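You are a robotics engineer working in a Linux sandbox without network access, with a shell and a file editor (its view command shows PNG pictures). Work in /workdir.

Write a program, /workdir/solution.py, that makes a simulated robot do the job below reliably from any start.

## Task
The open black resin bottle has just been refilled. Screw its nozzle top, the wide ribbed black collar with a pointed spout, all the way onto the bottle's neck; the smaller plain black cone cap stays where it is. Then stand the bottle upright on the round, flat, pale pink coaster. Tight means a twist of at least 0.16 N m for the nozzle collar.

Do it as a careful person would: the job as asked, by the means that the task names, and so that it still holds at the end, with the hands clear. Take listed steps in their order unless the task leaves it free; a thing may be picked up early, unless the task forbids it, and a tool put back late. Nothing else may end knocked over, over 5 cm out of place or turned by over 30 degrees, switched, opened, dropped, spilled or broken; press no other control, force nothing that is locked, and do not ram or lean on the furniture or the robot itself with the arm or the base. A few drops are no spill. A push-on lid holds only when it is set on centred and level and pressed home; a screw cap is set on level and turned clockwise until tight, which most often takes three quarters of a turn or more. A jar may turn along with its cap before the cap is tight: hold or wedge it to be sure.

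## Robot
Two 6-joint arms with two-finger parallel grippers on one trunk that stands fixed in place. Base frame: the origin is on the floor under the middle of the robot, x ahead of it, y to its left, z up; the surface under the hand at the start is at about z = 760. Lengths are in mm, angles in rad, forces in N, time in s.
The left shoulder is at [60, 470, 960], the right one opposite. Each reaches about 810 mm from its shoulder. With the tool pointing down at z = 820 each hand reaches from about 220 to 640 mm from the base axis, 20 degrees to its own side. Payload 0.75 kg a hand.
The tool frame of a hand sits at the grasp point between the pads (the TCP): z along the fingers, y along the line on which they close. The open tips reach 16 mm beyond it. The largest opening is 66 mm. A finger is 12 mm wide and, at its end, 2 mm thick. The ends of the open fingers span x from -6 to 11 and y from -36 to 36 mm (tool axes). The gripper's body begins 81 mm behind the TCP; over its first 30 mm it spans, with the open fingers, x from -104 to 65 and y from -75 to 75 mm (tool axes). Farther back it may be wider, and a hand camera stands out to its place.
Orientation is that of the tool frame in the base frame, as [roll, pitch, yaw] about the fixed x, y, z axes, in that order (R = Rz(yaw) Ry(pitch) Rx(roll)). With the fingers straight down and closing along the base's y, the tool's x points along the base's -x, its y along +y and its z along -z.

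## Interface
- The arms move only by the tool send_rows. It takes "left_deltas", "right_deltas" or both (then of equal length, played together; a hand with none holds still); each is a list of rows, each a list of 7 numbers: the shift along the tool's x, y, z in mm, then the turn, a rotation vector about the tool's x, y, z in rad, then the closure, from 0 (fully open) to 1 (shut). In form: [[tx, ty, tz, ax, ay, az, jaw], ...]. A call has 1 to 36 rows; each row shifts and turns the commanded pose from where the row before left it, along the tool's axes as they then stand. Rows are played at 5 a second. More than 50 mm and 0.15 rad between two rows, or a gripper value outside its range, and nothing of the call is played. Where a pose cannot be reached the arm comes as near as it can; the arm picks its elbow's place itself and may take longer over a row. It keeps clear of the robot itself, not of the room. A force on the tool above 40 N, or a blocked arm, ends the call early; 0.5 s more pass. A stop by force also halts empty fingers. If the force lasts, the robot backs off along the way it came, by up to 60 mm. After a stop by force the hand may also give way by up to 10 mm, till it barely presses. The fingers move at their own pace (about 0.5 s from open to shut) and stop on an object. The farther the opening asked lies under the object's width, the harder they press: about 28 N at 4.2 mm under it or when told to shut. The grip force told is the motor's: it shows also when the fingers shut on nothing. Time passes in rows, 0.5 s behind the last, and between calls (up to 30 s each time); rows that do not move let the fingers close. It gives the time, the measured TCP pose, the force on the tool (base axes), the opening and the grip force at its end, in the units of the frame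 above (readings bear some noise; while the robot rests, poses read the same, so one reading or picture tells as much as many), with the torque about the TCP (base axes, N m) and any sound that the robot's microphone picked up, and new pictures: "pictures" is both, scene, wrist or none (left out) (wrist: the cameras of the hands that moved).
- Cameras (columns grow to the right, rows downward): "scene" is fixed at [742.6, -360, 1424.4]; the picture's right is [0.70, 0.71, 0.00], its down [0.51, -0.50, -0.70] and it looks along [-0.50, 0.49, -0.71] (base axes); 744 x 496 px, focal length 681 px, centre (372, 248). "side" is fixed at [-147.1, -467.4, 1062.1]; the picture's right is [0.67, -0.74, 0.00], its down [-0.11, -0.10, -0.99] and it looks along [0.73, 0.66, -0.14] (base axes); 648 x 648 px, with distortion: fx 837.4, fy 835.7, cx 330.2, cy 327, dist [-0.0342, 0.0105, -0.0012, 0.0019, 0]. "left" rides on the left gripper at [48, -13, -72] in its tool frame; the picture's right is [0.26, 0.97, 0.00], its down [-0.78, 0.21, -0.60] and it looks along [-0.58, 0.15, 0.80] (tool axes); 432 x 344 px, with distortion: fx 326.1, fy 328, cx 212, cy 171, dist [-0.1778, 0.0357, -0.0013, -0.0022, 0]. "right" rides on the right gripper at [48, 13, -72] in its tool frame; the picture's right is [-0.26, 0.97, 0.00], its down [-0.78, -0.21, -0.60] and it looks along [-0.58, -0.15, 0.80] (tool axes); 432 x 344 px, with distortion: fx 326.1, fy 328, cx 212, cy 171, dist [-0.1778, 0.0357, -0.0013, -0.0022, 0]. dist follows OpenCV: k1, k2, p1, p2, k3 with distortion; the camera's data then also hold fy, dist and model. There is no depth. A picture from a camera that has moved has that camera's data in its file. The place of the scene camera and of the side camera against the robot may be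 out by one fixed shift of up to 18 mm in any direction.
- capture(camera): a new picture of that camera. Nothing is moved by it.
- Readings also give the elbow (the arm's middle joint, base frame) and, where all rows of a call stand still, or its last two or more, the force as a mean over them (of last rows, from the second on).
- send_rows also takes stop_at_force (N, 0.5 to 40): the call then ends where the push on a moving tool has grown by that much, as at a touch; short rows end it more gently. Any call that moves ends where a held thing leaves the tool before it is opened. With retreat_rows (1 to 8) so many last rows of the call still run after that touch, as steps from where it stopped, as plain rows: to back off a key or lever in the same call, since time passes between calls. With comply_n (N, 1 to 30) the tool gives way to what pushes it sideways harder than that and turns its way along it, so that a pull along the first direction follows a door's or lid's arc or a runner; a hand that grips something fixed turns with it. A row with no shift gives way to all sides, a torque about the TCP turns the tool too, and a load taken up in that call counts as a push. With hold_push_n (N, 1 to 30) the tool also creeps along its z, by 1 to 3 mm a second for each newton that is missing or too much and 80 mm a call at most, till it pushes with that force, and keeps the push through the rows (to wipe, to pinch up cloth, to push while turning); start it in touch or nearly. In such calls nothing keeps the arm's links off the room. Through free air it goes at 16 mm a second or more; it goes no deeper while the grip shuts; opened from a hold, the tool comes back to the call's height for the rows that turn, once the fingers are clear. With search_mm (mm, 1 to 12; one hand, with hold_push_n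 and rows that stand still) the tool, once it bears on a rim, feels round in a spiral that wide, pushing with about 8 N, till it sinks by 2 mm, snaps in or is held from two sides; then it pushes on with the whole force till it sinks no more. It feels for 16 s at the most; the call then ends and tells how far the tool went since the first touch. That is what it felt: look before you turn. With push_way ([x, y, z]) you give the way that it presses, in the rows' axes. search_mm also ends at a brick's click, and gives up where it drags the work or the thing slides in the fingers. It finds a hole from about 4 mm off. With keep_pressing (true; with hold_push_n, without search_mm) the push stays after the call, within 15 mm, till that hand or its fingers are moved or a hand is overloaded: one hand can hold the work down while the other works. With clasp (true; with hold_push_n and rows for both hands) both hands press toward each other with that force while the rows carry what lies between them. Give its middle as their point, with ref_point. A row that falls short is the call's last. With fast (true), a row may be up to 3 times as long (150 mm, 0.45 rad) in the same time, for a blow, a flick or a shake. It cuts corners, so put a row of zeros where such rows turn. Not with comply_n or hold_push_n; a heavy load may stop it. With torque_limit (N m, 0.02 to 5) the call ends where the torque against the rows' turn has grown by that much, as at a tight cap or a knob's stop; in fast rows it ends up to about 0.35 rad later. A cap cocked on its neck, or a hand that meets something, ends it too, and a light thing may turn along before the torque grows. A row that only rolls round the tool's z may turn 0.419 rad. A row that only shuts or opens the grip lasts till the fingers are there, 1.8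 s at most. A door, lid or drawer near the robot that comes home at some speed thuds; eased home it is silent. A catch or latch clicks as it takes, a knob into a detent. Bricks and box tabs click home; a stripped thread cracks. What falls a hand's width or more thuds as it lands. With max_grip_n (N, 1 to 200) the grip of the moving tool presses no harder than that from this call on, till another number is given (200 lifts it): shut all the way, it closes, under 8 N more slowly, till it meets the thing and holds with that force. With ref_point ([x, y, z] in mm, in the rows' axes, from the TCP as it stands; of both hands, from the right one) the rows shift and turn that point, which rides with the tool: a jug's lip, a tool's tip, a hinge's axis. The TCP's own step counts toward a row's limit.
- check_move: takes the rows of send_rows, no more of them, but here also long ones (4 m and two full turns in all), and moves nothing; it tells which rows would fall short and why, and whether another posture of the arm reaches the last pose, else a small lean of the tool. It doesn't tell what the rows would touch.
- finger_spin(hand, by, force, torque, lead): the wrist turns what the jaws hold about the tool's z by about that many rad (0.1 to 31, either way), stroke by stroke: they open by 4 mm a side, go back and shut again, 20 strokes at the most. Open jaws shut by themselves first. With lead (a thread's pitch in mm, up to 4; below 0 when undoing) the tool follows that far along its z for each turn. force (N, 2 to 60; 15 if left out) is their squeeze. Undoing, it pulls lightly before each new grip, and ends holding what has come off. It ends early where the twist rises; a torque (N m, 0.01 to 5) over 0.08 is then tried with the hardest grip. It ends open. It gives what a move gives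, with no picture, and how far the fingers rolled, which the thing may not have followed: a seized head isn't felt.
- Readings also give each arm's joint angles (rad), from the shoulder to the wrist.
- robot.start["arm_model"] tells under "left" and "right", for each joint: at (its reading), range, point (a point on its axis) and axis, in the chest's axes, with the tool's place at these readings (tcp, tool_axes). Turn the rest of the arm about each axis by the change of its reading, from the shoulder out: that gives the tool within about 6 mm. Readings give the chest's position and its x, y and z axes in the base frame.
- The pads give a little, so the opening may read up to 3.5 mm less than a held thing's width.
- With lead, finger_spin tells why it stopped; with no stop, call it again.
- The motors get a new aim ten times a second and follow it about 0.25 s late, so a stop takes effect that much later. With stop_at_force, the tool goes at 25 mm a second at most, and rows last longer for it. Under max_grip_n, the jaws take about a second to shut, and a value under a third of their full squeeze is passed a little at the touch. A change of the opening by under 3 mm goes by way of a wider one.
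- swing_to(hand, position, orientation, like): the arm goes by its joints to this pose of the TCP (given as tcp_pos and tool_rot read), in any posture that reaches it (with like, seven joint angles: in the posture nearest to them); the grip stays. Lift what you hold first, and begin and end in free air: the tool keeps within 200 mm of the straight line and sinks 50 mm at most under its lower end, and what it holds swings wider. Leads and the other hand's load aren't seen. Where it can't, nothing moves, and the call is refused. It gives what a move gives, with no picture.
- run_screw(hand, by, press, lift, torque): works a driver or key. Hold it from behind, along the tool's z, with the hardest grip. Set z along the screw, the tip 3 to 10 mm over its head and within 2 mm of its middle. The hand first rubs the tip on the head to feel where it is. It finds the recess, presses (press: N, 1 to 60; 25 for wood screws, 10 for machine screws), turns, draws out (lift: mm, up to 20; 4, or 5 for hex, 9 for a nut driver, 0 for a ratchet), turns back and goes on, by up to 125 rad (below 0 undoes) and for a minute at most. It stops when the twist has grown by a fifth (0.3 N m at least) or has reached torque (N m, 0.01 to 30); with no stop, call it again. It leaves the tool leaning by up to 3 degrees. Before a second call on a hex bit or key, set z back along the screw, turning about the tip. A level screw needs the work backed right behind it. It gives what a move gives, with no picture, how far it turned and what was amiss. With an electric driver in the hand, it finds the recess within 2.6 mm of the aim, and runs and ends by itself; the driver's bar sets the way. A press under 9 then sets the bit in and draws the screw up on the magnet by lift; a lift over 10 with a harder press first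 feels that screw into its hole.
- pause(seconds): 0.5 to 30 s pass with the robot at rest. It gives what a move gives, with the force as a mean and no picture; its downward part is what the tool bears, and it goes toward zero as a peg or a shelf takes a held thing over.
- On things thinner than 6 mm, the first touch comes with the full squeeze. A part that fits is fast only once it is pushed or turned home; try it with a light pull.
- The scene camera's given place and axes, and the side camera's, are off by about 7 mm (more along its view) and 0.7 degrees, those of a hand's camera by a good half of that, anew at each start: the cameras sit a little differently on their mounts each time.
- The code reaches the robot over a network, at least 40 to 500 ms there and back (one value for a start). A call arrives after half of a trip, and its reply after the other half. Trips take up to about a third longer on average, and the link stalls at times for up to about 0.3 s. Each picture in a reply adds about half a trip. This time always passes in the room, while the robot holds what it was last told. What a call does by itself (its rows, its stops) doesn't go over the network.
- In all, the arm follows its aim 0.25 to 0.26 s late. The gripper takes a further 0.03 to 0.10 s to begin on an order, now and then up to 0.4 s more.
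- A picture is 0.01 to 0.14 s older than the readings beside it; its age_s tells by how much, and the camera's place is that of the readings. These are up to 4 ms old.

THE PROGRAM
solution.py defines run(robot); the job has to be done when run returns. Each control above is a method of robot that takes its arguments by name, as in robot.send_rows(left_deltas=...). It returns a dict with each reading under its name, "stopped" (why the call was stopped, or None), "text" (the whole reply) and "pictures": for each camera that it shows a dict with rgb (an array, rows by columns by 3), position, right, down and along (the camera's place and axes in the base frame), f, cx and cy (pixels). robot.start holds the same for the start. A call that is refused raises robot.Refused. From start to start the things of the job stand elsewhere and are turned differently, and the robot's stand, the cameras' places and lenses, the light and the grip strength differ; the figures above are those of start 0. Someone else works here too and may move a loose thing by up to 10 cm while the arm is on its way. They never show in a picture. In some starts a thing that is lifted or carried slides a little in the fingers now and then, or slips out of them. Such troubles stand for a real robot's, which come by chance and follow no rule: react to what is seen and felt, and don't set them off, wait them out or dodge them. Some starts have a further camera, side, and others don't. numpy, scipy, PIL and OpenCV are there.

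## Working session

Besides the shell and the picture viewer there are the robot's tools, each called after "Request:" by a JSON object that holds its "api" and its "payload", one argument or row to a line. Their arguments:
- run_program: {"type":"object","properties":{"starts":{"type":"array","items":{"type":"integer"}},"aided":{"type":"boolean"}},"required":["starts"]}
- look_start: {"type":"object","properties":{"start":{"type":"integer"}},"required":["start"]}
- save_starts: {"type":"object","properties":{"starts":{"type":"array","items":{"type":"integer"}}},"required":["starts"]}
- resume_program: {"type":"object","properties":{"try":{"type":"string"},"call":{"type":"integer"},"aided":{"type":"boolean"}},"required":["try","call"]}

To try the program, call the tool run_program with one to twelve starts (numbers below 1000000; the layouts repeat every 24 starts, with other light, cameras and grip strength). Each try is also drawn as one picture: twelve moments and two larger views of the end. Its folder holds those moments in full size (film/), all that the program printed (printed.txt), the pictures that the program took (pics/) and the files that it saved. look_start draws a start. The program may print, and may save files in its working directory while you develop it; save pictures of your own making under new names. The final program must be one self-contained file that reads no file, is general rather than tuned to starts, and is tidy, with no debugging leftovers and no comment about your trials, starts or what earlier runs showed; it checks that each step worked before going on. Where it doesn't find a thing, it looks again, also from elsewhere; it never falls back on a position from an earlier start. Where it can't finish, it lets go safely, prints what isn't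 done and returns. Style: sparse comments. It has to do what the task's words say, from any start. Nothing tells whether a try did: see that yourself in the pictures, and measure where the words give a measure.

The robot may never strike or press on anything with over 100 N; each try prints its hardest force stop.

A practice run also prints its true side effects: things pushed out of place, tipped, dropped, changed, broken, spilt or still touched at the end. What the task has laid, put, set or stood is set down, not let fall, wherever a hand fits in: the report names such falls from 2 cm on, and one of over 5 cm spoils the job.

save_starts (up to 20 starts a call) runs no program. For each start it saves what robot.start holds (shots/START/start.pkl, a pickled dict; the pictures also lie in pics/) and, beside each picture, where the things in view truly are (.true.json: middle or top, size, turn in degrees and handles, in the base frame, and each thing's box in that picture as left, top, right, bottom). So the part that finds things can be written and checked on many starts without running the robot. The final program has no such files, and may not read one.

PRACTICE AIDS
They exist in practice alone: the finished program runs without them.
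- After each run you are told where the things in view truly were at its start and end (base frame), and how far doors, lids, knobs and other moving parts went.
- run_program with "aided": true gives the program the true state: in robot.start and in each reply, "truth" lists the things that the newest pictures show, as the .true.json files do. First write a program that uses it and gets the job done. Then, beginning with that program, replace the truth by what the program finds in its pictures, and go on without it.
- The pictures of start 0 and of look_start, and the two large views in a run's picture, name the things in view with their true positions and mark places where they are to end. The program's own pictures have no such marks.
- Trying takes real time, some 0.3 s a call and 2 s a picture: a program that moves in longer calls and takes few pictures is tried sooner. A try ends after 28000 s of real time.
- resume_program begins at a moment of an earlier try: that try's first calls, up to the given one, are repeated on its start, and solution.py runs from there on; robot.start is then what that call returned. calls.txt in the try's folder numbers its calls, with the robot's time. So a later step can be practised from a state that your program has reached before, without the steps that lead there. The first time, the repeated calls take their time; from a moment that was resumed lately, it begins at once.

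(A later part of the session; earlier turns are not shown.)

Request:
{"api": "run_program", "payload": {
  "starts": [1,6,8,4,7],
  "aided": true
}}

```text
start 1: the program ran to its end; ended at 277 s after 161 calls; force stops 0; side effects: none; picture: runs/017_start1/film.png
truly, at the start (base frame, mm): resin bottle middle [319.0, 20.0, 811.0], turned 71.0 degrees; resin coaster middle [360.0, 134.0, 763.0], turned -157.0 degrees; nozzle collar middle [450.0, -120.0, 794.0], turned -90.0 degrees; agate palette middle [552.0, 131.0, 763.0], turned -90.0 degrees; flower earring middle [550.0, 68.0, 769.0], turned -90.0 degrees; round silicone mould middle [545.0, 50.0, 765.0], turned -90.0 degrees; flower earring middle [547.0, 32.0, 769.0], turned -90.0 degrees; tweezers middle [620.0, 272.0, 764.0], turned 7.0 degrees; tweezer leaf middle [611.0, 276.0, 764.0], turned to -0.0 degrees (shut 0.0, open 5.0); flower dish middle [605.0, 345.0, 767.0], turned -90.0 degrees; pointed cap middle [620.0, -115.0, 784.0], turned -90.0 degrees
truly, at the end (base frame, mm): resin bottle middle [358.0, 134.0, 817.0], turned 77.0 degrees; resin coaster middle [360.0, 134.0, 763.0], turned -157.0 degrees; nozzle collar middle [358.0, 134.0, 888.0], turned 12.0 degrees; torch button middle [572.0, -335.0, 773.0], slid to -0.0 (shut 0.0, open 2.0); agate palette middle [552.0, 131.0, 763.0], turned -90.0 degrees; flower dish middle [605.0, 345.0, 767.0], turned -90.0 degrees; tweezer leaf middle [611.0, 276.0, 764.0], turned to -0.0 degrees (shut 0.0, open 5.0); tweezers middle [620.0, 272.0, 764.0], turned 7.0 degrees; curing torch middle [620.0, -335.0, 773.0], turned 0.0 degrees; finished ring middle [614.0, -242.0, 765.0], turned -10.0 degrees; trinket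 dish middle [615.0, -225.0, 767.0], turned -90.0 degrees; finished ring middle [615.0, -207.0, 765.0], turned -70.0 degrees; pink flower case middle [600.0, 455.0, 767.0], turned -90.0 degrees; flower earring middle [550.0, 68.0, 769.0], turned -90.0 degrees; round silicone mould middle [545.0, 50.0, 765.0], turned -90.0 degrees; pointed cap middle [620.0, -115.0, 784.0], turned -90.0 degrees
truly, parts that move: tweezer leaf turns from 0 (shut) to 5 (open) degrees: -0 at the start, -0 to -0 on the way, -0 at the end; torch button slides from 0 (shut) to 2 (open) mm: -0 at the start, -0 to -0 on the way, -0 at the end; pink flower case lid turns from 0 (shut) to 125 (open) degrees: -0 at the start, -0 to -0 on the way, -0 at the end
#63 seat [-0.22 -0.04  0.62]
#93 TIGHT after 1.52 turns [0.27 0.27 0.32]
#104 off centre 121.1912448235938
#157 off centre 2.2090075553389297
The nozzle top is tight and the bottle stands on the coaster.
calls 161 real 402 cpu 86

start 6: the program ran to its end; ended at 299 s after 158 calls; force stops 0; side effects: none; picture: runs/017_start6/film.png
truly, at the start (base frame, mm): resin bottle middle [377.0, -29.0, 811.0], turned -104.0 degrees; resin coaster middle [396.0, 139.0, 763.0], turned 142.0 degrees; nozzle collar middle [500.0, -120.0, 794.0], turned -90.0 degrees; pointed cap middle [670.0, -115.0, 784.0], turned -90.0 degrees; finished ring middle [665.0, -207.0, 765.0], turned -70.0 degrees; trinket dish middle [665.0, -225.0, 767.0], turned -90.0 degrees; torch button middle [622.0, -335.0, 773.0], slid to -0.0 (shut 0.0, open 2.0); flower earring middle [613.0, 32.0, 769.0], turned -90.0 degrees; finished ring middle [664.0, -242.0, 765.0], turned -10.0 degrees; round silicone mould middle [611.0, 50.0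, 765.0], turned -90.0 degrees; flower earring middle [616.0, 68.0, 769.0], turned -90.0 degrees; curing torch middle [670.0, -335.0, 773.0], turned 0.0 degrees; agate palette middle [618.0, 131.0, 763.0], turned -90.0 degrees; mixing cup middle [770.0, -185.0, 780.0], turned -90.0 degrees
truly, at the end (base frame, mm): resin bottle middle [395.0, 140.0, 817.0], turned -96.0 degrees; resin coaster middle [396.0, 139.0, 763.0], turned 142.0 degrees; nozzle collar middle [395.0, 140.0, 888.0], turned 14.0 degrees; torch button middle [622.0, -335.0, 773.0], slid to -0.0 (shut 0.0, open 2.0); flower dish middle [655.0, 345.0, 767.0], turned -90.0 degrees; agate palette middle [618.0, 131.0, 763.0], turned -90.0 degrees; tweezer leaf middle [661.0, 276.0, 764.0], turned to -0.0 degrees (shut 0.0, open 5.0); tweezers middle [670.0, 272.0, 764.0], turned 7.0 degrees; curing torch middle [670.0, -335.0, 773.0], turned 0.0 degrees
truly, parts that move: torch button slides from 0 (shut) to 2 (open) mm: -0 at the start, -0 to -0 on the way, -0 at the end; tweezer leaf turns from 0 (shut) to 5 (open) degrees: -0 at the start, -0 to -0 on the way, -0 at the end; pink flower case lid turns from 0 (shut) to 125 (open) degrees: -0 at the start, -0 to -0 on the way, -0 at the end
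#60 seat [-0.   -0.48  0.01]
#90 TIGHT after 1.50 turns [0.29 0.33 0.3 ]
#101 off centre 170.81765641599108
#154 off centre 2.4893204083711122
The nozzle top is tight and the bottle stands on the coaster.
calls 158 real 400 cpu 69

start 8: the program ran to its end; ended at 685 s after 403 calls; force stops 0; side effects: none; picture: runs/017_start8/film.png
truly, at the start (base frame, mm): resin bottle middle [354.0, 49.0, 811.0], turned 70.0 degrees; resin coaster middle [513.0, 230.0, 763.0], turned -45.0 degrees; nozzle collar middle [500.0, -70.0, 794.0], turned -90.0 degrees; pointed cap middle [670.0, -65.0, 784.0], turned -90.0 degrees; flower earring middle [621.0, 82.0, 769.0], turned -90.0 degrees; round silicone mould middle [619.0, 100.0, 765.0], turned -90.0 degrees; finished ring middle [665.0, -157.0, 765.0], turned -70.0 degrees; trinket dish middle [665.0, -175.0, 767.0], turned -90.0 degrees; torch button middle [622.0, -285.0, 773.0], slid to -0.0 (shut 0.0, open 2.0); finished ring middle [665.0, -192.0, 765.0], turned -10.0 degrees; flower earring middle [624.0, 118.0, 769.0], turned -90.0 degrees
truly, at the end (base frame, mm): resin bottle middle [512.0, 230.0, 817.0], turned 89.0 degrees; resin coaster middle [513.0, 230.0, 763.0], turned -45.0 degrees; nozzle collar middle [512.0, 230.0, 888.0], turned 78.0 degrees; torch button middle [622.0, -285.0, 773.0], slid to -0.0 (shut 0.0, open 2.0); agate palette middle [626.0, 182.0, 763.0], turned -90.0 degrees; tweezer leaf middle [661.0, 326.0, 764.0], turned to -0.0 degrees (shut 0.0, open 5.0); tweezers middle [670.0, 322.0, 764.0], turned 7.0 degrees; curing torch middle [670.0, -285.0, 773.0], turned 0.0 degrees
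truly, parts that move: torch button slides from 0 (shut) to 2 (open) mm: -0 at the start, -0 to -0 on the way, -0 at the end; tweezer leaf turns from 0 (shut) to 5 (open) degrees: -0 at the start, -0 to -0 on the way, -0 at the end; pink flower case lid turns from 0 (shut) to 125 (open) degrees: -0 at the start, -0 to -0 on the way, -0 at the end; white flower case lid turns from 0 (shut) to 125 (open) degrees: -0 at the start, -0 to -0 on the way, -0 at the end
#117 seat [1.14 0.13 0.92]
#150 TIGHT after 1.52 turns [0.15 0.33 0.54]
#161 off centre 387.50001955703664
Starting over, as the closed bottle does not arrive at its place.
#326 off centre 289.45761220584774
#399 off centre 1.5383041175844308
The nozzle top is tight and the bottle stands on the coaster.
calls 403 real 898 cpu 233

start 4: the program ran to its end; ended at 282 s after 160 calls; force stops 0; side effects: none; picture: runs/017_start4/film.png
truly, at the start (base frame, mm): resin bottle middle [360.0, -12.0, 811.0], turned 115.0 degrees; resin coaster middle [384.0, 203.0, 763.0], turned -111.0 degrees; nozzle collar middle [450.0, -170.0, 794.0], turned -90.0 degrees; flower earring middle [560.0, -18.0, 769.0], turned -90.0 degrees; round silicone mould middle [558.0, 0.0, 765.0], turned -90.0 degrees; flower earring middle [563.0, 18.0, 769.0], turned -90.0 degrees; agate palette middle [565.0, 82.0, 763.0], turned -90.0 degrees; pointed cap middle [620.0, -165.0, 784.0], turned -90.0 degrees; tweezers middle [620.0, 222.0, 764.0], turned 7.0 degrees; tweezer leaf middle [611.0, 226.0, 764.0], turned to -0.0 degrees (shut 0.0, open 5.0); finished ring middle [615.0, -257.0, 765.0], turned -70.0 degrees; trinket dish middle [615.0, -275.0, 767.0], turned -90.0 degrees; flower dish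 middle [605.0, 295.0, 767.0], turned -90.0 degrees; finished ring middle [615.0, -292.0, 765.0], turned -10.0 degrees
truly, at the end (base frame, mm): resin bottle middle [358.0, -12.0, 811.0], turned 115.0 degrees; resin coaster middle [384.0, 203.0, 763.0], turned -111.0 degrees; nozzle collar middle [479.0, 120.0, 771.0], turned 136.0 degrees; torch button middle [572.0, -385.0, 773.0], slid to -0.0 (shut 0.0, open 2.0); agate palette middle [565.0, 82.0, 763.0], turned -90.0 degrees; tweezer leaf middle [611.0, 226.0, 764.0], turned to -0.0 degrees (shut 0.0, open 5.0); tweezers middle [620.0, 222.0, 764.0], turned 7.0 degrees; flower dish middle [605.0, 295.0, 767.0], turned -90.0 degrees; pink flower case lid middle [599.0, 405.0, 775.0], turned to -0.0 degrees (shut 0.0, open 125.0); flower earring middle [563.0, 18.0, 769.0], turned -90.0 degrees; finished ring middle [615.0, -292.0, 765.0], turned -10.0 degrees; trinket dish middle [615.0, -275.0, 767.0], turned -90.0 degrees; finished ring middle [615.0, -257.0, 765.0], turned -70.0 degrees; pink flower case middle [600.0, 405.0, 767.0], turned -90.0 degrees; curing torch middle [620.0, -385.0, 773.0], turned 0.0 degrees; round silicone mould middle [558.0, 0.0, 765.0], turned -90.0 degrees
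truly, parts that move: tweezer leaf turns from 0 (shut) to 5 (open) degrees: -0 at the start, -0 to -0 on the way, -0 at the end; pink flower case lid turns from 0 (shut) to 125 (open) degrees: -0 at the start, -0 to -0 on the way, -0 at the end; torch button slides from 0 (shut) to 2 (open) mm: -0 at the start, -0 to -0 on the way, -0 at the end; heat gun switch slides from 0 (shut) to 10 (open) mm: -0 at the start, -0 to -0 on the way, -0 at the end; white flower case lid turns from 0 (shut) to 125 (open) degrees: -0 at the start, -0 to -0 on the way, -0 at the end
Starting over, as the nozzle top slipped out of the right hand.
Starting over, as no hand has a way to the nozzle top.
Starting over, as no hand has a way to the nozzle top.
Starting over, as no hand has a way to the nozzle top.
Not done: screwing the nozzle top on and standing the bottle on the coaster.
calls 160 real 428 cpu 148

start 7: the program ran to its end; ended at 174 s after 107 calls; force stops 0; side effects: none; picture: runs/017_start7/film.png
truly, at the start (base frame, mm): resin bottle middle [377.0, -74.0, 811.0], turned 64.0 degrees; resin coaster middle [484.0, 180.0, 763.0], turned -104.0 degrees; agate palette middle [593.0, 82.0, 763.0], turned -90.0 degrees; flower earring middle [591.0, 18.0, 769.0], turned -90.0 degrees; round silicone mould middle [586.0, 0.0, 765.0], turned -90.0 degrees; flower earring middle [588.0, -18.0, 769.0], turned -90.0 degrees; tweezers middle [670.0, 222.0, 764.0], turned 7.0 degrees; tweezer leaf middle [661.0, 226.0, 764.0], turned to -0.0 degrees (shut 0.0, open 5.0); flower dish middle [655.0, 295.0, 767.0], turned -90.0 degrees; nozzle collar middle [500.0, -170.0, 794.0], turned -90.0 degrees; pressed sprig middle [638.0, 406.0, 763.0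], turned -84.0 degrees; pink flower case lid middle [649.0, 405.0, 775.0], turned to -0.0 degrees (shut 0.0, open 125.0); pink flower case middle [650.0, 405.0, 767.0], turned -90.0 degrees; pressed sprig middle [661.0, 404.0, 763.0], turned 96.0 degrees
truly, at the end (base frame, mm): resin bottle middle [377.0, -74.0, 811.0], turned 64.0 degrees; resin coaster middle [484.0, 180.0, 763.0], turned -104.0 degrees; torch button middle [622.0, -385.0, 773.0], slid to -0.0 (shut 0.0, open 2.0); nozzle collar middle [500.0, 2.0, 771.0], turned 99.0 degrees; pressed sprig middle [638.0, 406.0, 763.0], turned -84.0 degrees; flower dish middle [655.0, 295.0, 767.0], turned -90.0 degrees; pink flower case lid middle [649.0, 405.0, 775.0], turned to -0.0 degrees (shut 0.0, open 125.0); agate palette middle [593.0, 82.0, 763.0], turned -90.0 degrees
truly, parts that move: tweezer leaf turns from 0 (shut) to 5 (open) degrees: -0 at the start, -0 to -0 on the way, -0 at the end; pink flower case lid turns from 0 (shut) to 125 (open) degrees: -0 at the start, -0 to -0 on the way, -0 at the end; torch button slides from 0 (shut) to 2 (open) mm: -0 at the start, -0 to -0 on the way, -0 at the end
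Starting over, as the nozzle top slipped out of the right hand.
Starting over, as no hand has a way to the nozzle top.
Starting over, as no hand has a way to the nozzle top.
Starting over, as no hand has a way to the nozzle top.
Not done: screwing the nozzle top on and standing the bottle on the coaster.
calls 107 real 300 cpu 93
```

```bash
cd /workdir; for r in 4 7; do awk '/INJECT/{f=1} f' runs/017_start$r/debug.txt | grep -E "nozzle" | cut -c1-200 | head -7; echo; done; echo ===8; awk '/off centre/{f=1} f' runs/017_start8/debug.txt | grep -E "measure|choose|carry" | sed -E 's/\[[^]]*\] change/ch/; s/np.float64//' | cut -c1-170 | head -24; for r in 1 6; do echo == $r; awk '/off centre/{f=1} f' runs/017_start$r/debug.txt | grep -E "measure" | sed -E 's/\[[^]]*\] change/ch/'| cut -c1-170; done
```

```text
  #57 TRUE nozzle collar [481.0, 118.0, 771.0] 135.0 105 [744.0, 798.0]
  #58 TRUE nozzle collar [479.0, 120.0, 771.0] 136.0 105 [743.0, 799.0]
#58 TROUBLE the nozzle top slipped out of the right hand
#81 track nozzle top -0.8 (array([388.22, -37.06, 760.01]), array([0.1 , 0.13, 0.99]), array([0.  , 0.  , 0.  , 0.  , 0.  , 0.93, 0.23, 0.44]))
#81 search nozzle top 0.55 (array([ 156.33, -613.15,  774.03]), array([-0.14, -0.97,  0.21]), array([0.  , 0.  , 0.  , 0.  , 0.55, 0.  , 0.  , 0.  ]))
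#98 track nozzle top -2.8000000000000003 (array([388.26, -37.86, 759.97]), array([0.11, 0.13, 0.99]), array([0.  , 1.  , 0.  , 1.  , 0.  , 1.  , 0.23, 0.44]))
#98 search nozzle top 2.9021158939994796 (array([456.41, 106.85, 775.96]), array([ 0.79,  0.56, -0.27]), array([0.92, 0.  , 0.85, 0.09, 0.11, 0.11, 0.27, 0.18]))

  #59 TRUE nozzle collar [500.0, 2.0, 771.0] 99.0 105 [744.0, 798.0]
#60 TROUBLE the nozzle top slipped out of the right hand
#83 track nozzle top -0.8 (array([397.46, -99.23, 760.05]), array([0.18, 0.13, 0.98]), array([0.  , 0.  , 0.  , 0.  , 0.2 , 0.4 , 0.  , 0.62]))
#83 search nozzle top 1.2826673326673328 (array([477.18, -19.68, 778.55]), array([ 0.68,  0.7 , -0.24]), array([0.  , 0.  , 0.  , 0.  , 0.81, 0.  , 0.48, 0.  ]))
#83 TROUBLE no hand has a way to the nozzle top
#95 track nozzle top 1.591190186536902 (array([478.4 , -20.83, 779.77]), array([ 0.64,  0.72, -0.27]), array([0.  , 0.  , 0.  , 0.  , 0.88, 0.  , 0.72, 0.  ]))
#95 TROUBLE no hand has a way to the nozzle top

===8
#161 choose closed bottle 8 ((0.9935393155225093), array([ 0.99,  0.78,  1.45, -0.92, -0.25,  0.81]))
#184 measure closed bottle ch [-0.27 -0.46  0.31 -0.03  0.06  0.03] [ 378.66 -134.97  765.25] [ 0.49 -0.92]
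#191 measure closed bottle ch [-0.27  0.03 -0.24  0.04 -0.05 -0.05] [ 377.03 -132.34  764.74] [ 0.86 -1.64]
#198 measure closed bottle ch [ 0.07  0.01  0.13  0.03 -0.04 -0.02] [ 375.23 -129.89  764.57] [ 1.26 -2.39]
#205 measure closed bottle ch [ 0.16 -0.01 -0.06 -0.03  0.03  0.06] [ 373.5  -127.13  766.13] [ 1.54 -3.09]
#212 measure closed bottle ch [-0.08  0.36  0.24 -0.05 -0.02  0.08] [ 372.13 -124.46  766.38] [ 1.85 -3.98]
#219 measure closed bottle ch [-0.01 -0.41 -0.26  0.02  0.04 -0.06] [ 370.34 -122.03  765.88] [ 2.29 -4.66]
#226 measure closed bottle ch [ 0.02  0.02 -0.14  0.01  0.03 -0.02] [ 368.41 -119.27  767.54] [ 2.64 -5.4 ]
#233 measure closed bottle ch [ 0.1   0.18  0.1   0.03 -0.04 -0.06] [ 366.49 -116.51  766.88] [ 3.09 -6.13]
#240 measure closed bottle ch [ 0.   -0.06 -0.12 -0.1   0.14  0.2 ] [ 365.1  -113.96  767.49] [ 3.33 -7.17]
#247 measure closed bottle ch [ 0.17 -0.12  0.06  0.03  0.01 -0.07] [ 363.67 -111.88  768.03] [ 3.72 -7.9 ]
#254 measure closed bottle ch [ 0.09 -0.31  0.19 -0.03  0.03  0.1 ] [ 362.12 -109.29  768.78] [ 3.93 -8.71]
#261 measure closed bottle ch [ 0.23 -0.15 -0.15 -0.03  0.03  0.03] [ 360.41 -106.6   769.77] [ 4.18 -9.42]
#268 measure closed bottle ch [-0.46  0.16 -0.42  0.01 -0.06 -0.03] [ 358.46 -104.13  770.59] [  4.51 -10.07]
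#275 measure closed bottle ch [-0.28  0.07  0.32  0.09 -0.13 -0.15] [ 357.48 -102.81  771.88] [  4.82 -10.35]
#282 measure closed bottle ch [ 0.07  0.04  0.1   0.01  0.03 -0.  ] [ 356.64 -101.52  773.21] [  4.9  -10.71]
#282 choose closed bottle 20 ((0.017783038653577787), array([ 0.46,  0.41,  2.24,  0.01, -0.55,  0.01]))
#282 carry 0 851.1460460878756
#289 measure closed bottle ch [-0.27  1.03  0.36  0.05 -0.12 -0.08] [386.37 -35.4  767.17] [ 4.44 -8.78]
#298 measure closed bottle ch [-0.46 -0.03 -0.21 -0.12  0.02  0.18] [385.92 -33.06 773.2 ] [ 4.39 -9.51]
#298 choose closed bottle 15 ((0.0183503006057816), array([ 0.96,  0.58,  1.89, -0.01, -0.38,  0.03]))
#308 measure closed bottle ch [ 1.39 -0.08  0.67  0.09  0.07 -0.15] [389.7  -33.35 772.27] [ 0.35 -0.39]
#308 choose closed bottle 15 ((0.006231589501360402), array([ 0.97,  0.58,  1.89, -0.  , -0.37,  0.02]))
#326 choose closed bottle 15 ((0.003957665616186175), array([ 0.96,  0.57,  1.89, -0.  , -0.37,  0.02]))
== 1
#127 measure closed bottle ch [ 0.65 -0.6  -0.35 -0.02  0.37  0.08] [311.29  20.18 775.2 ] [ 0.08 -0.51]
#134 measure closed bottle ch [-0.12  0.09  0.12  0.11 -0.32 -0.13] [334.23  76.38 777.55] [-0.17  0.32]
#141 measure closed bottle ch [ 0.02  0.58 -2.98  0.14  1.12 -0.19] [356.12 135.21 779.18] [ 0.93 -0.23]
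== 6
#124 measure closed bottle ch [ 1.34 -0.24 -1.83  0.04  0.21 -0.07] [367.22 -27.94 770.68] [ 0.3  -0.87]
#131 measure closed bottle ch [-0.36  0.05  0.13  0.07 -0.17 -0.09] [379.5   57.13 772.9 ] [ 0.2  -0.36]
#138 measure closed bottle ch [ 0.31  0.02 -0.13  0.    0.09  0.07] [393.95 140.49 776.55] [ 0.   -0.26]
```

```bash
cd /workdir && ls && wc -l src/* && cat b.sh && cat src/10_base.py
```

```text
__pycache__
b.sh
dev
gm.py
kin0.py
mkold.py
mont.py
pics
pnp0.py
runs
shots
solution.py
src
start0
summ.py
v
  378 src/10_base.py
  180 src/20_things.py
  137 src/30_rig.py
  342 src/40_bench.py
  236 src/50_job.py
   45 src/90_debug.py
 1318 total
cat /workdir/src/[1-9]*.py > /workdir/solution.py; python3 -m py_compile /workdir/solution.py
"""Screws the nozzle top onto the resin bottle and stands the bottle on the coaster.

The wood grain of the bench ties all pictures together, which calibrates arms and cameras.
Things are located by fitting their outlines. One hand holds the bottle, the other screws.
"""
import cv2
import numpy as np
from scipy import ndimage
from scipy.spatial import cKDTree
from scipy.spatial.transform import Rotation

BENCH = 760.0
UP = np.array([0.0, 0.0, 1.0])
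MAP_CORNER = np.array([152.0, -648.0])
MAP_SIZE = (704, 1152)
CELLS = MAP_CORNER + np.stack(np.meshgrid(*map(np.arange, MAP_SIZE)), -1)


class Trouble(Exception):
    """A step did not work."""


def unit(v):
    return v / np.maximum(np.linalg.norm(v, axis=-1, keepdims=True), 1e-9)


def turn(vector):
    return cv2.Rodrigues(np.asarray(vector, float))[0]


def turn_vector(matrix):
    return Rotation.from_matrix(matrix).as_rotvec()


def frame(axes, origin):
    pose = np.eye(4)
    pose[:3, :3], pose[:3, 3] = axes, origin
    return pose


def shifted(pose, shift):
    return frame(pose[:3, :3], pose[:3, 3] + shift)


def placed(pose, points):
    return np.asarray(points) @ pose[:3, :3].T + pose[:3, 3]


def nudged(pose, step):
    return frame(turn(step[3:]) @ pose[:3, :3], pose[:3, 3] + step[:3])


def gap(pose, origin):
    """The step that nudges origin to pose."""
    return np.r_[pose[:3, 3] - origin[:3, 3], turn_vector(pose[:3, :3] @ origin[:3, :3].T)]


def standing(xy):
    return frame(np.eye(3), [xy[0], xy[1], BENCH])


def angle(a, b):
    return np.degrees(np.arccos(np.clip(unit(a) @ unit(b), -1, 1)))


def pointing(heading, pitch, roll=0.0):
    """Tool axes for fingers that dip by pitch toward heading (degrees)."""
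    heading, pitch, roll = np.radians([heading, pitch, roll])
    return turn(UP * heading) @ turn([0, np.pi / 2 + pitch, 0]) @ turn(UP * roll)


def slopes(function, size, step=1e-5):
    value = function(np.zeros(size))
    return value, np.array([(function(d) - value) / step for d in np.eye(size) * step]).T


class Arm:
    """An arm as its motors read it, and as it truly stands."""

    # Expected spread of the errors: joint zeros, the arm's foot, the camera's mount.
    SPREAD = np.r_[.02, .02, .02, .07, .07, .07, 6, 6, 6, .008, .008, .008, 4, 4, 4, .006, .006, .006]
    # How far each joint rests off its aim after turning forward, and how much more after turning back.
    LAG = np.array([-2, 3, 3, -1.5, -4, -3]) / 1000
    PLAY = np.array([3.5, 38, 12, 4, 7, 6]) / 1000

    def __init__(self, name, start):
        model, chest = start["arm_model"][name], np.array(start["chest position"])
        self.name = name
        self.used = [j for j, axis in enumerate(model["axis"]) if any(axis)]
        self.at, self.limits = (np.array(model[key])[self.used] for key in ("at", "range"))
        self.points = np.array(model["point"])[self.used] + chest
        self.axes = unit(np.array(model["axis"])[self.used])
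        self.home = frame(turn(turn_vector(np.array(model["tool_axes"]).T)), model["tcp"] + chest)
        self.shoulder = self.points[1]
        self.side = np.sign(self.shoulder[1])
        self.errors = np.zeros(len(self.SPREAD))
        self.jaw, self.load, self.grasp = 0.0, None, None
        self.read(start)
        self.aim, self.lag = self.q.copy(), self.LAG.copy()
        self.mount = np.linalg.inv(self.chain(self.q)[0]) @ camera_pose(start["pictures"][name])

    def chain(self, q):
        """The tool's pose by the motors, and its Jacobian."""
        rot, shift, points, axes = np.eye(3), np.zeros(3), [], []
        for point, axis, by in zip(self.points, self.axes, q - self.at):
            points.append(rot @ point + shift)
            axes.append(rot @ axis)
            rot = rot @ turn(axis * by)
            shift = points[-1] - rot @ point
        pose, axes = frame(rot, shift) @ self.home, np.array(axes)
        return pose, np.r_[np.cross(axes, pose[:3, 3] - np.array(points)).T, axes.T]

    def read(self, reply):
        """Takes over a reply; the finer pose reading sharpens the coarse joint readings."""
        q = np.array(reply[self.name + "_joint angles"])[self.used]
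        told = frame(Rotation.from_euler("xyz", reply[self.name + "_tool_rot"]).as_matrix(),
                     reply[self.name + "_tcp_pos"])
        self.q = self.sharpened(q, told)
        self.opening = reply[self.name + "_opening"]

    def sharpened(self, q, told):
        pose, jacobian = self.chain(q)
        weight = np.repeat([1 / 0.08, 1 / 0.0005], 3)
        rows = np.r_[jacobian * weight[:, None], np.eye(6) / 0.001]
        return q + np.linalg.lstsq(rows, np.r_[gap(told, pose) * weight, np.zeros(6)], rcond=None)[0]

    def tool(self, q=None, errors=None):
        q = self.q if q is None else q
        errors = self.errors if errors is None else errors
        foot = nudged(frame(np.eye(3), self.shoulder), errors[6:12])
        return foot @ shifted(self.chain(q + errors[:6])[0], -self.shoulder)

    def held(self):
        return self.tool() @ np.linalg.inv(self.grasp)

    def camera(self, q, errors=None):
        errors = self.errors if errors is None else errors
        return self.tool(q, errors) @ nudged(self.mount, errors[12:18])

    def solve(self, pose, seed=None):
        """Joint readings at which the tool truly has this pose, or None."""
        q = self.guess(pose) if seed is None else seed.copy()
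        weight = np.repeat([1.0, 200.0], 3)
        for _ in range(40):
            miss = gap(pose, self.tool(q)) * weight
            if np.abs(miss).max() < 0.02:
                inside = (q > self.limits[:, 0] + 0.04) & (q < self.limits[:, 1] - 0.04)
                return q if inside.all() and q[2] > 0.4 else None
            jacobian = self.chain(q + self.errors[:6])[1] * weight[:, None]
            step = np.linalg.solve(jacobian.T @ jacobian + 4 * np.eye(6), jacobian.T @ miss)
            q = q + step * min(1, 0.4 / np.abs(step).max())
        return None

    def guess(self, pose):
        wrist = pose[:3, 3] - 200 * pose[:3, 2] - self.shoulder
        bend = np.arccos(min(np.linalg.norm(wrist) / 606, 0.99))
        lean = np.arctan2(np.hypot(*wrist[:2]), wrist[2]) - bend - 0.196
        q = np.array([-self.side * np.arctan2(wrist[1], wrist[0]), lean, 2 * bend + 0.196, 0, 0, 0])
        rest = self.chain(q)[0][:3, :3].T @ pose[:3, :3]
        way = 1 if rest[0, 2] >= 0 else -1
        q[3] = -self.side * np.arctan2(way * rest[1, 2], way * rest[0, 2])
        q[4] = way * np.arccos(np.clip(rest[2, 2], -1, 1))
        q[5] = -self.side * turn_vector(self.chain(q)[0][:3, :3].T @ pose[:3, :3])[2]
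        return q - self.errors[:6]

    def heading(self, point):
        return np.degrees(np.arctan2(point[1] - self.shoulder[1], point[0] - self.shoulder[0]))

    def distance(self, points):
        return np.linalg.norm(np.asarray(points)[..., :2] - self.shoulder[:2], axis=-1)


def camera_pose(picture):
    axes = np.array([picture["right"], picture["down"], picture["along"]]).T
    return frame(turn(turn_vector(axes)), picture["position"])


def sample(image, pixels):
    return ndimage.map_coordinates(image, [pixels[..., 1], pixels[..., 0]], order=1, mode="nearest")


class View:
    """A picture and the best known pose of its camera."""

    def __init__(self, name, picture, arm=None):
        self.name, self.arm = name, arm
        self.rgb = np.asarray(picture["rgb"], np.float32)
        self.size = np.array(self.rgb.shape[1::-1])
        self.focal = np.array([picture["f"], picture.get("fy", picture["f"])], float)
        self.centre = np.array([picture["cx"], picture["cy"]]) - 0.5
        self.dist = np.array(picture.get("dist", np.zeros(5)), float)
        self.told = self.pose = camera_pose(picture)
        if arm:
            self.q = arm.sharpened(arm.q, self.told @ np.linalg.inv(arm.mount))
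            self.pose = arm.camera(self.q)
        red, _, blue = cv2.split(cv2.GaussianBlur(self.rgb, (0, 0), 1.5) + 3)
        self.wood = (red > 1.1 * blue) & (red > 0.4 * np.percentile(red, 90))
        self.dark, self.pale = self.contrasts(np.log(red / blue))
        self.grain = self.bare = None

    def contrasts(self, warmth):
        """Two images that are about 1 on wood, and under 0.4 on black and on pale things."""
        wood = self.wood if self.wood.sum() > 2000 else np.ones_like(self.wood)
        usual = np.percentile(self.rgb[wood], 60, axis=0) + 1
        wood = wood & (warmth > 0.7 * np.median(warmth[wood]))
        blue = cv2.GaussianBlur(self.rgb[..., 2], (0, 0), 0.7) + 1
        sums = cv2.resize(np.dstack([blue * wood, wood]), None, fx=1 / 8, fy=1 / 8, interpolation=cv2.INTER_AREA)
        sums = cv2.GaussianBlur(sums, (0, 0), 4) + [0.01 * usual[2], 0.01]
        nearby = cv2.resize(sums[..., 0] / sums[..., 1], tuple(self.size))
        dark = (self.rgb[..., 0] + 1) / usual[0]
        pale = np.where(dark < 0.25, 0.5, np.minimum(nearby / blue, 1.1) ** 2)
        return dark.astype(np.float32), pale.astype(np.float32)

    def project(self, points):
        local = (points - self.pose[:3, 3]) @ self.pose[:3, :3]
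        x, y = (np.clip(local[..., k] / np.maximum(local[..., 2], 1e-3), -5, 5) for k in (0, 1))
        k1, k2, p1, p2, k3 = self.dist
        r = np.minimum(x * x + y * y, 2.0)
        gain = 1 + r * (k1 + r * (k2 + r * k3))
        return self.centre + self.focal * np.stack([x * gain + 2 * p1 * x * y + p2 * (r + 2 * x * x),
                                                    y * gain + 2 * p2 * x * y + p1 * (r + 2 * y * y)], -1)

    def shows(self, pixels, margin=2):
        return ((pixels >= margin) & (pixels <= self.size - 1 - margin)).all(-1)

    def rays(self, cells):
        points = np.c_[cells + MAP_CORNER, np.full(len(cells), BENCH)]
        return unit((points - self.pose[:3, 3]) @ self.pose[:3, :3])

    def flatten(self):
        """Draws the wood grain as seen from straight above, one pixel to the millimetre."""
        x, y = (MAP_CORNER[k] + 1.5 + 4 * np.arange(MAP_SIZE[k] // 4) for k in (0, 1))
        points = np.stack([*np.meshgrid(x, y), np.full((len(y), len(x)), BENCH)], -1)
        steep = unit(self.pose[:3, 3] - points)[..., 2] > 0.35
        pixels = cv2.resize(self.project(points).astype(np.float32), MAP_SIZE)
        wood = cv2.erode(self.wood.astype(np.uint8), np.ones((7, 7), np.uint8), borderValue=0)
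        self.bare = cv2.remap(wood, pixels, None, cv2.INTER_NEAREST) & cv2.resize(steep.astype(np.uint8), MAP_SIZE)
        grey = self.rgb.mean(2)
        excess = self.focal[0] / (self.pose[2, 3] - BENCH)
        if excess > 1.5:
            grey = cv2.GaussianBlur(grey, (0, 0), 0.4 * min(excess, 5))
        grey = np.log(cv2.remap(grey, pixels, None, cv2.INTER_CUBIC).clip(0) + 5)
        mask = self.bare.astype(np.float32)

        def blur(image, sigma):
            return cv2.GaussianBlur(image * mask, (0, 0), sigma) / (cv2.GaussianBlur(mask, (0, 0), sigma) + 1e-6)

        grain = blur(grey, 0.8) - blur(grey, 5)
        grain *= mask / np.sqrt(blur(grain ** 2, 8) + 1e-5)
        self.grain = np.clip(128 + 40 * grain, 0, 255).astype(np.uint8)


def on_bench(rays, pose):
    ways = rays @ pose[:3, :3].T
    return pose[:3, 3] + ways * (BENCH - pose[2, 3]) / np.minimum(ways[:, 2:], -0.05)


def likeness(a, b, window):
    a, b = a.astype(np.float32) - 128, b.astype(np.float32) - 128
    ab, aa, bb = (cv2.blur(image, (window, window)) for image in (a * b, a * a, b * b))
    return ab / np.sqrt(np.maximum(aa * bb, 1e5))


class Calibration:
    """Adjusts cameras and arms until all pictures agree on the bench's grain."""

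    def __init__(self, arms):
        self.arms, self.views, self.links = arms, [], []

    def rebuild(self, views):
        self.views, self.links = self.views + views, []
        self.link_by_features()
        self.adjust([40, 20, 10, 5, 3, 2, 1, 1])
        self.links = []
        for k, view in enumerate(self.views):
            view.flatten()
            self.link_by_flow(view, self.views[:k], 8)
        self.adjust([1, 0.5, 0.5, 0.5])

    def add(self, view):
        view.flatten()
        if self.link_by_flow(view, self.views, 4):
            self.views.append(view)
            self.adjust([3, 1, 0.5])

    def ties(self, arm):
        """How many of this arm's pictures agree with others."""
        return len({id(view) for a, b, rays_a, rays_b in self.links for view in (a, b) if view.arm is arm
                    and np.median(np.abs(self.mismatch(a.pose, b.pose, rays_a, rays_b))) < 0.4})

    def link_by_features(self):
        sift, matcher, known = cv2.SIFT_create(1500, 3, 0.02, 20), cv2.BFMatcher(), []
        for view in self.views:
            view.flatten()
            keys, marks = sift.detectAndCompute(view.grain, view.bare)
            if len(keys) < 30:
                continue
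            cells = np.array([key.pt for key in keys])
            for other, other_cells, other_marks in known:
                pairs = np.array([(m.queryIdx, m.trainIdx) for m, n in matcher.knnMatch(marks, other_marks, 2)
                                  if m.distance < 0.8 * n.distance], int).reshape(-1, 2)
                here, there = cells[pairs[:, 0]], other_cells[pairs[:, 1]]
                near = np.linalg.norm(here - there, axis=1) < 80
                self.link(view, other, here[near], there[near], 2.0)
            known.append((view, cells, marks))

    def link_by_flow(self, view, others, most):
        made = 0
        for other in sorted(others, key=lambda o: -np.count_nonzero((o.bare & view.bare)[::8, ::8])):
            shared = cv2.erode(view.bare & other.bare, np.ones((15, 15), np.uint8))
            spacing = int(np.clip(np.sqrt(np.count_nonzero(shared) / 300), 6, 20))
            here = (np.argwhere(shared[::spacing, ::spacing])[:, ::-1] * spacing).astype(np.float32, order="C")
            if len(here) < 20 or made == most:
                break
            there, found, error = cv2.calcOpticalFlowPyrLK(view.grain, other.grain, here, None,
                                                           winSize=(21, 21), maxLevel=2)
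            good = (found[:, 0] > 0) & (error[:, 0] < 25) & (np.linalg.norm(there - here, axis=1) < 12)
            made += self.link(view, other, here[good], there[good], 0.8)
        return made

    def link(self, view, other, here, there, tolerance):
        if len(here) < 16:
            return False
        agree = cv2.findHomography(here, there, cv2.RANSAC, tolerance)[1][:, 0] > 0
        if agree.sum() < 16:
            return False
        self.links.append((view, other, view.rays(here[agree]), other.rays(there[agree])))
        return True

    @staticmethod
    def mismatch(pose_a, pose_b, rays_a, rays_b):
        a, b = on_bench(rays_a, pose_a), on_bench(rays_b, pose_b)
        blur = np.hypot(*(((p - pose[:3, 3]) ** 2).sum(1) / (pose[2, 3] - BENCH)
                          for p, pose in ((a, pose_a), (b, pose_b))))
        return ((a - b)[:, :2] * 400 / blur[:, None]).ravel()

    def adjust(self, tolerances):
        count, size = len(self.views), len(Arm.SPREAD)
        slot = {view: 6 * k + np.arange(6) for k, view in enumerate(self.views)}
        slot.update({arm: 6 * count + size * k + np.arange(size) for k, arm in enumerate(self.arms)})
        total = 6 * count + size * len(self.arms)

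        def include(index, miss, jacobian, weight):
            normal[np.ix_(index, index)] += jacobian.T @ (jacobian * weight[:, None])
            pull[index] -= jacobian.T @ (weight * miss)

        for tolerance in tolerances:
            normal, pull = np.zeros((total, total)), np.zeros(total)
            for a, b, rays_a, rays_b in self.links:
                miss, jacobian = slopes(lambda d: self.mismatch(nudged(a.pose, d[:6]), nudged(b.pose, d[6:]),
                                                                rays_a, rays_b), 12)
                include(np.r_[slot[a], slot[b]], miss, jacobian, 2 / (tolerance + miss ** 2 / tolerance) ** 2)
            for view in self.views:
                arm = view.arm
                if arm:
                    miss, jacobian = slopes(lambda d: gap(nudged(view.pose, d[:6]),
                                                          arm.camera(view.q, arm.errors + d[6:])), 6 + size)
                    weight = np.repeat([0.3, 0.001], 3) ** -2
                    include(np.r_[slot[view], slot[arm]], miss, jacobian, weight / (1 + weight @ miss ** 2 / 30))
                else:
                    include(slot[view], gap(view.pose, view.told), np.eye(6), np.repeat([11, 0.008], 3) ** -2)
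            for arm in self.arms:
                include(slot[arm], arm.errors, np.eye(size), Arm.SPREAD ** -2)
            step = np.linalg.solve(normal, pull)
            for view in self.views:
                view.pose = nudged(view.pose, step[slot[view]])
            for arm in self.arms:
                arm.errors = arm.errors + step[slot[arm]]

    def bare_bench(self):
        """Map of where pictures from different places show the same grain."""
        votes = np.zeros(MAP_SIZE[::-1], int)
        for k, view in enumerate(self.views):
            view.flatten()
            for other in self.views[:k]:
                if np.linalg.norm(gap(view.pose, other.pose)[:3]) > 80:
                    votes += (likeness(view.grain, other.grain, 15) > 0.65) & (view.bare & other.bare > 0)
        return votes >= 2
```

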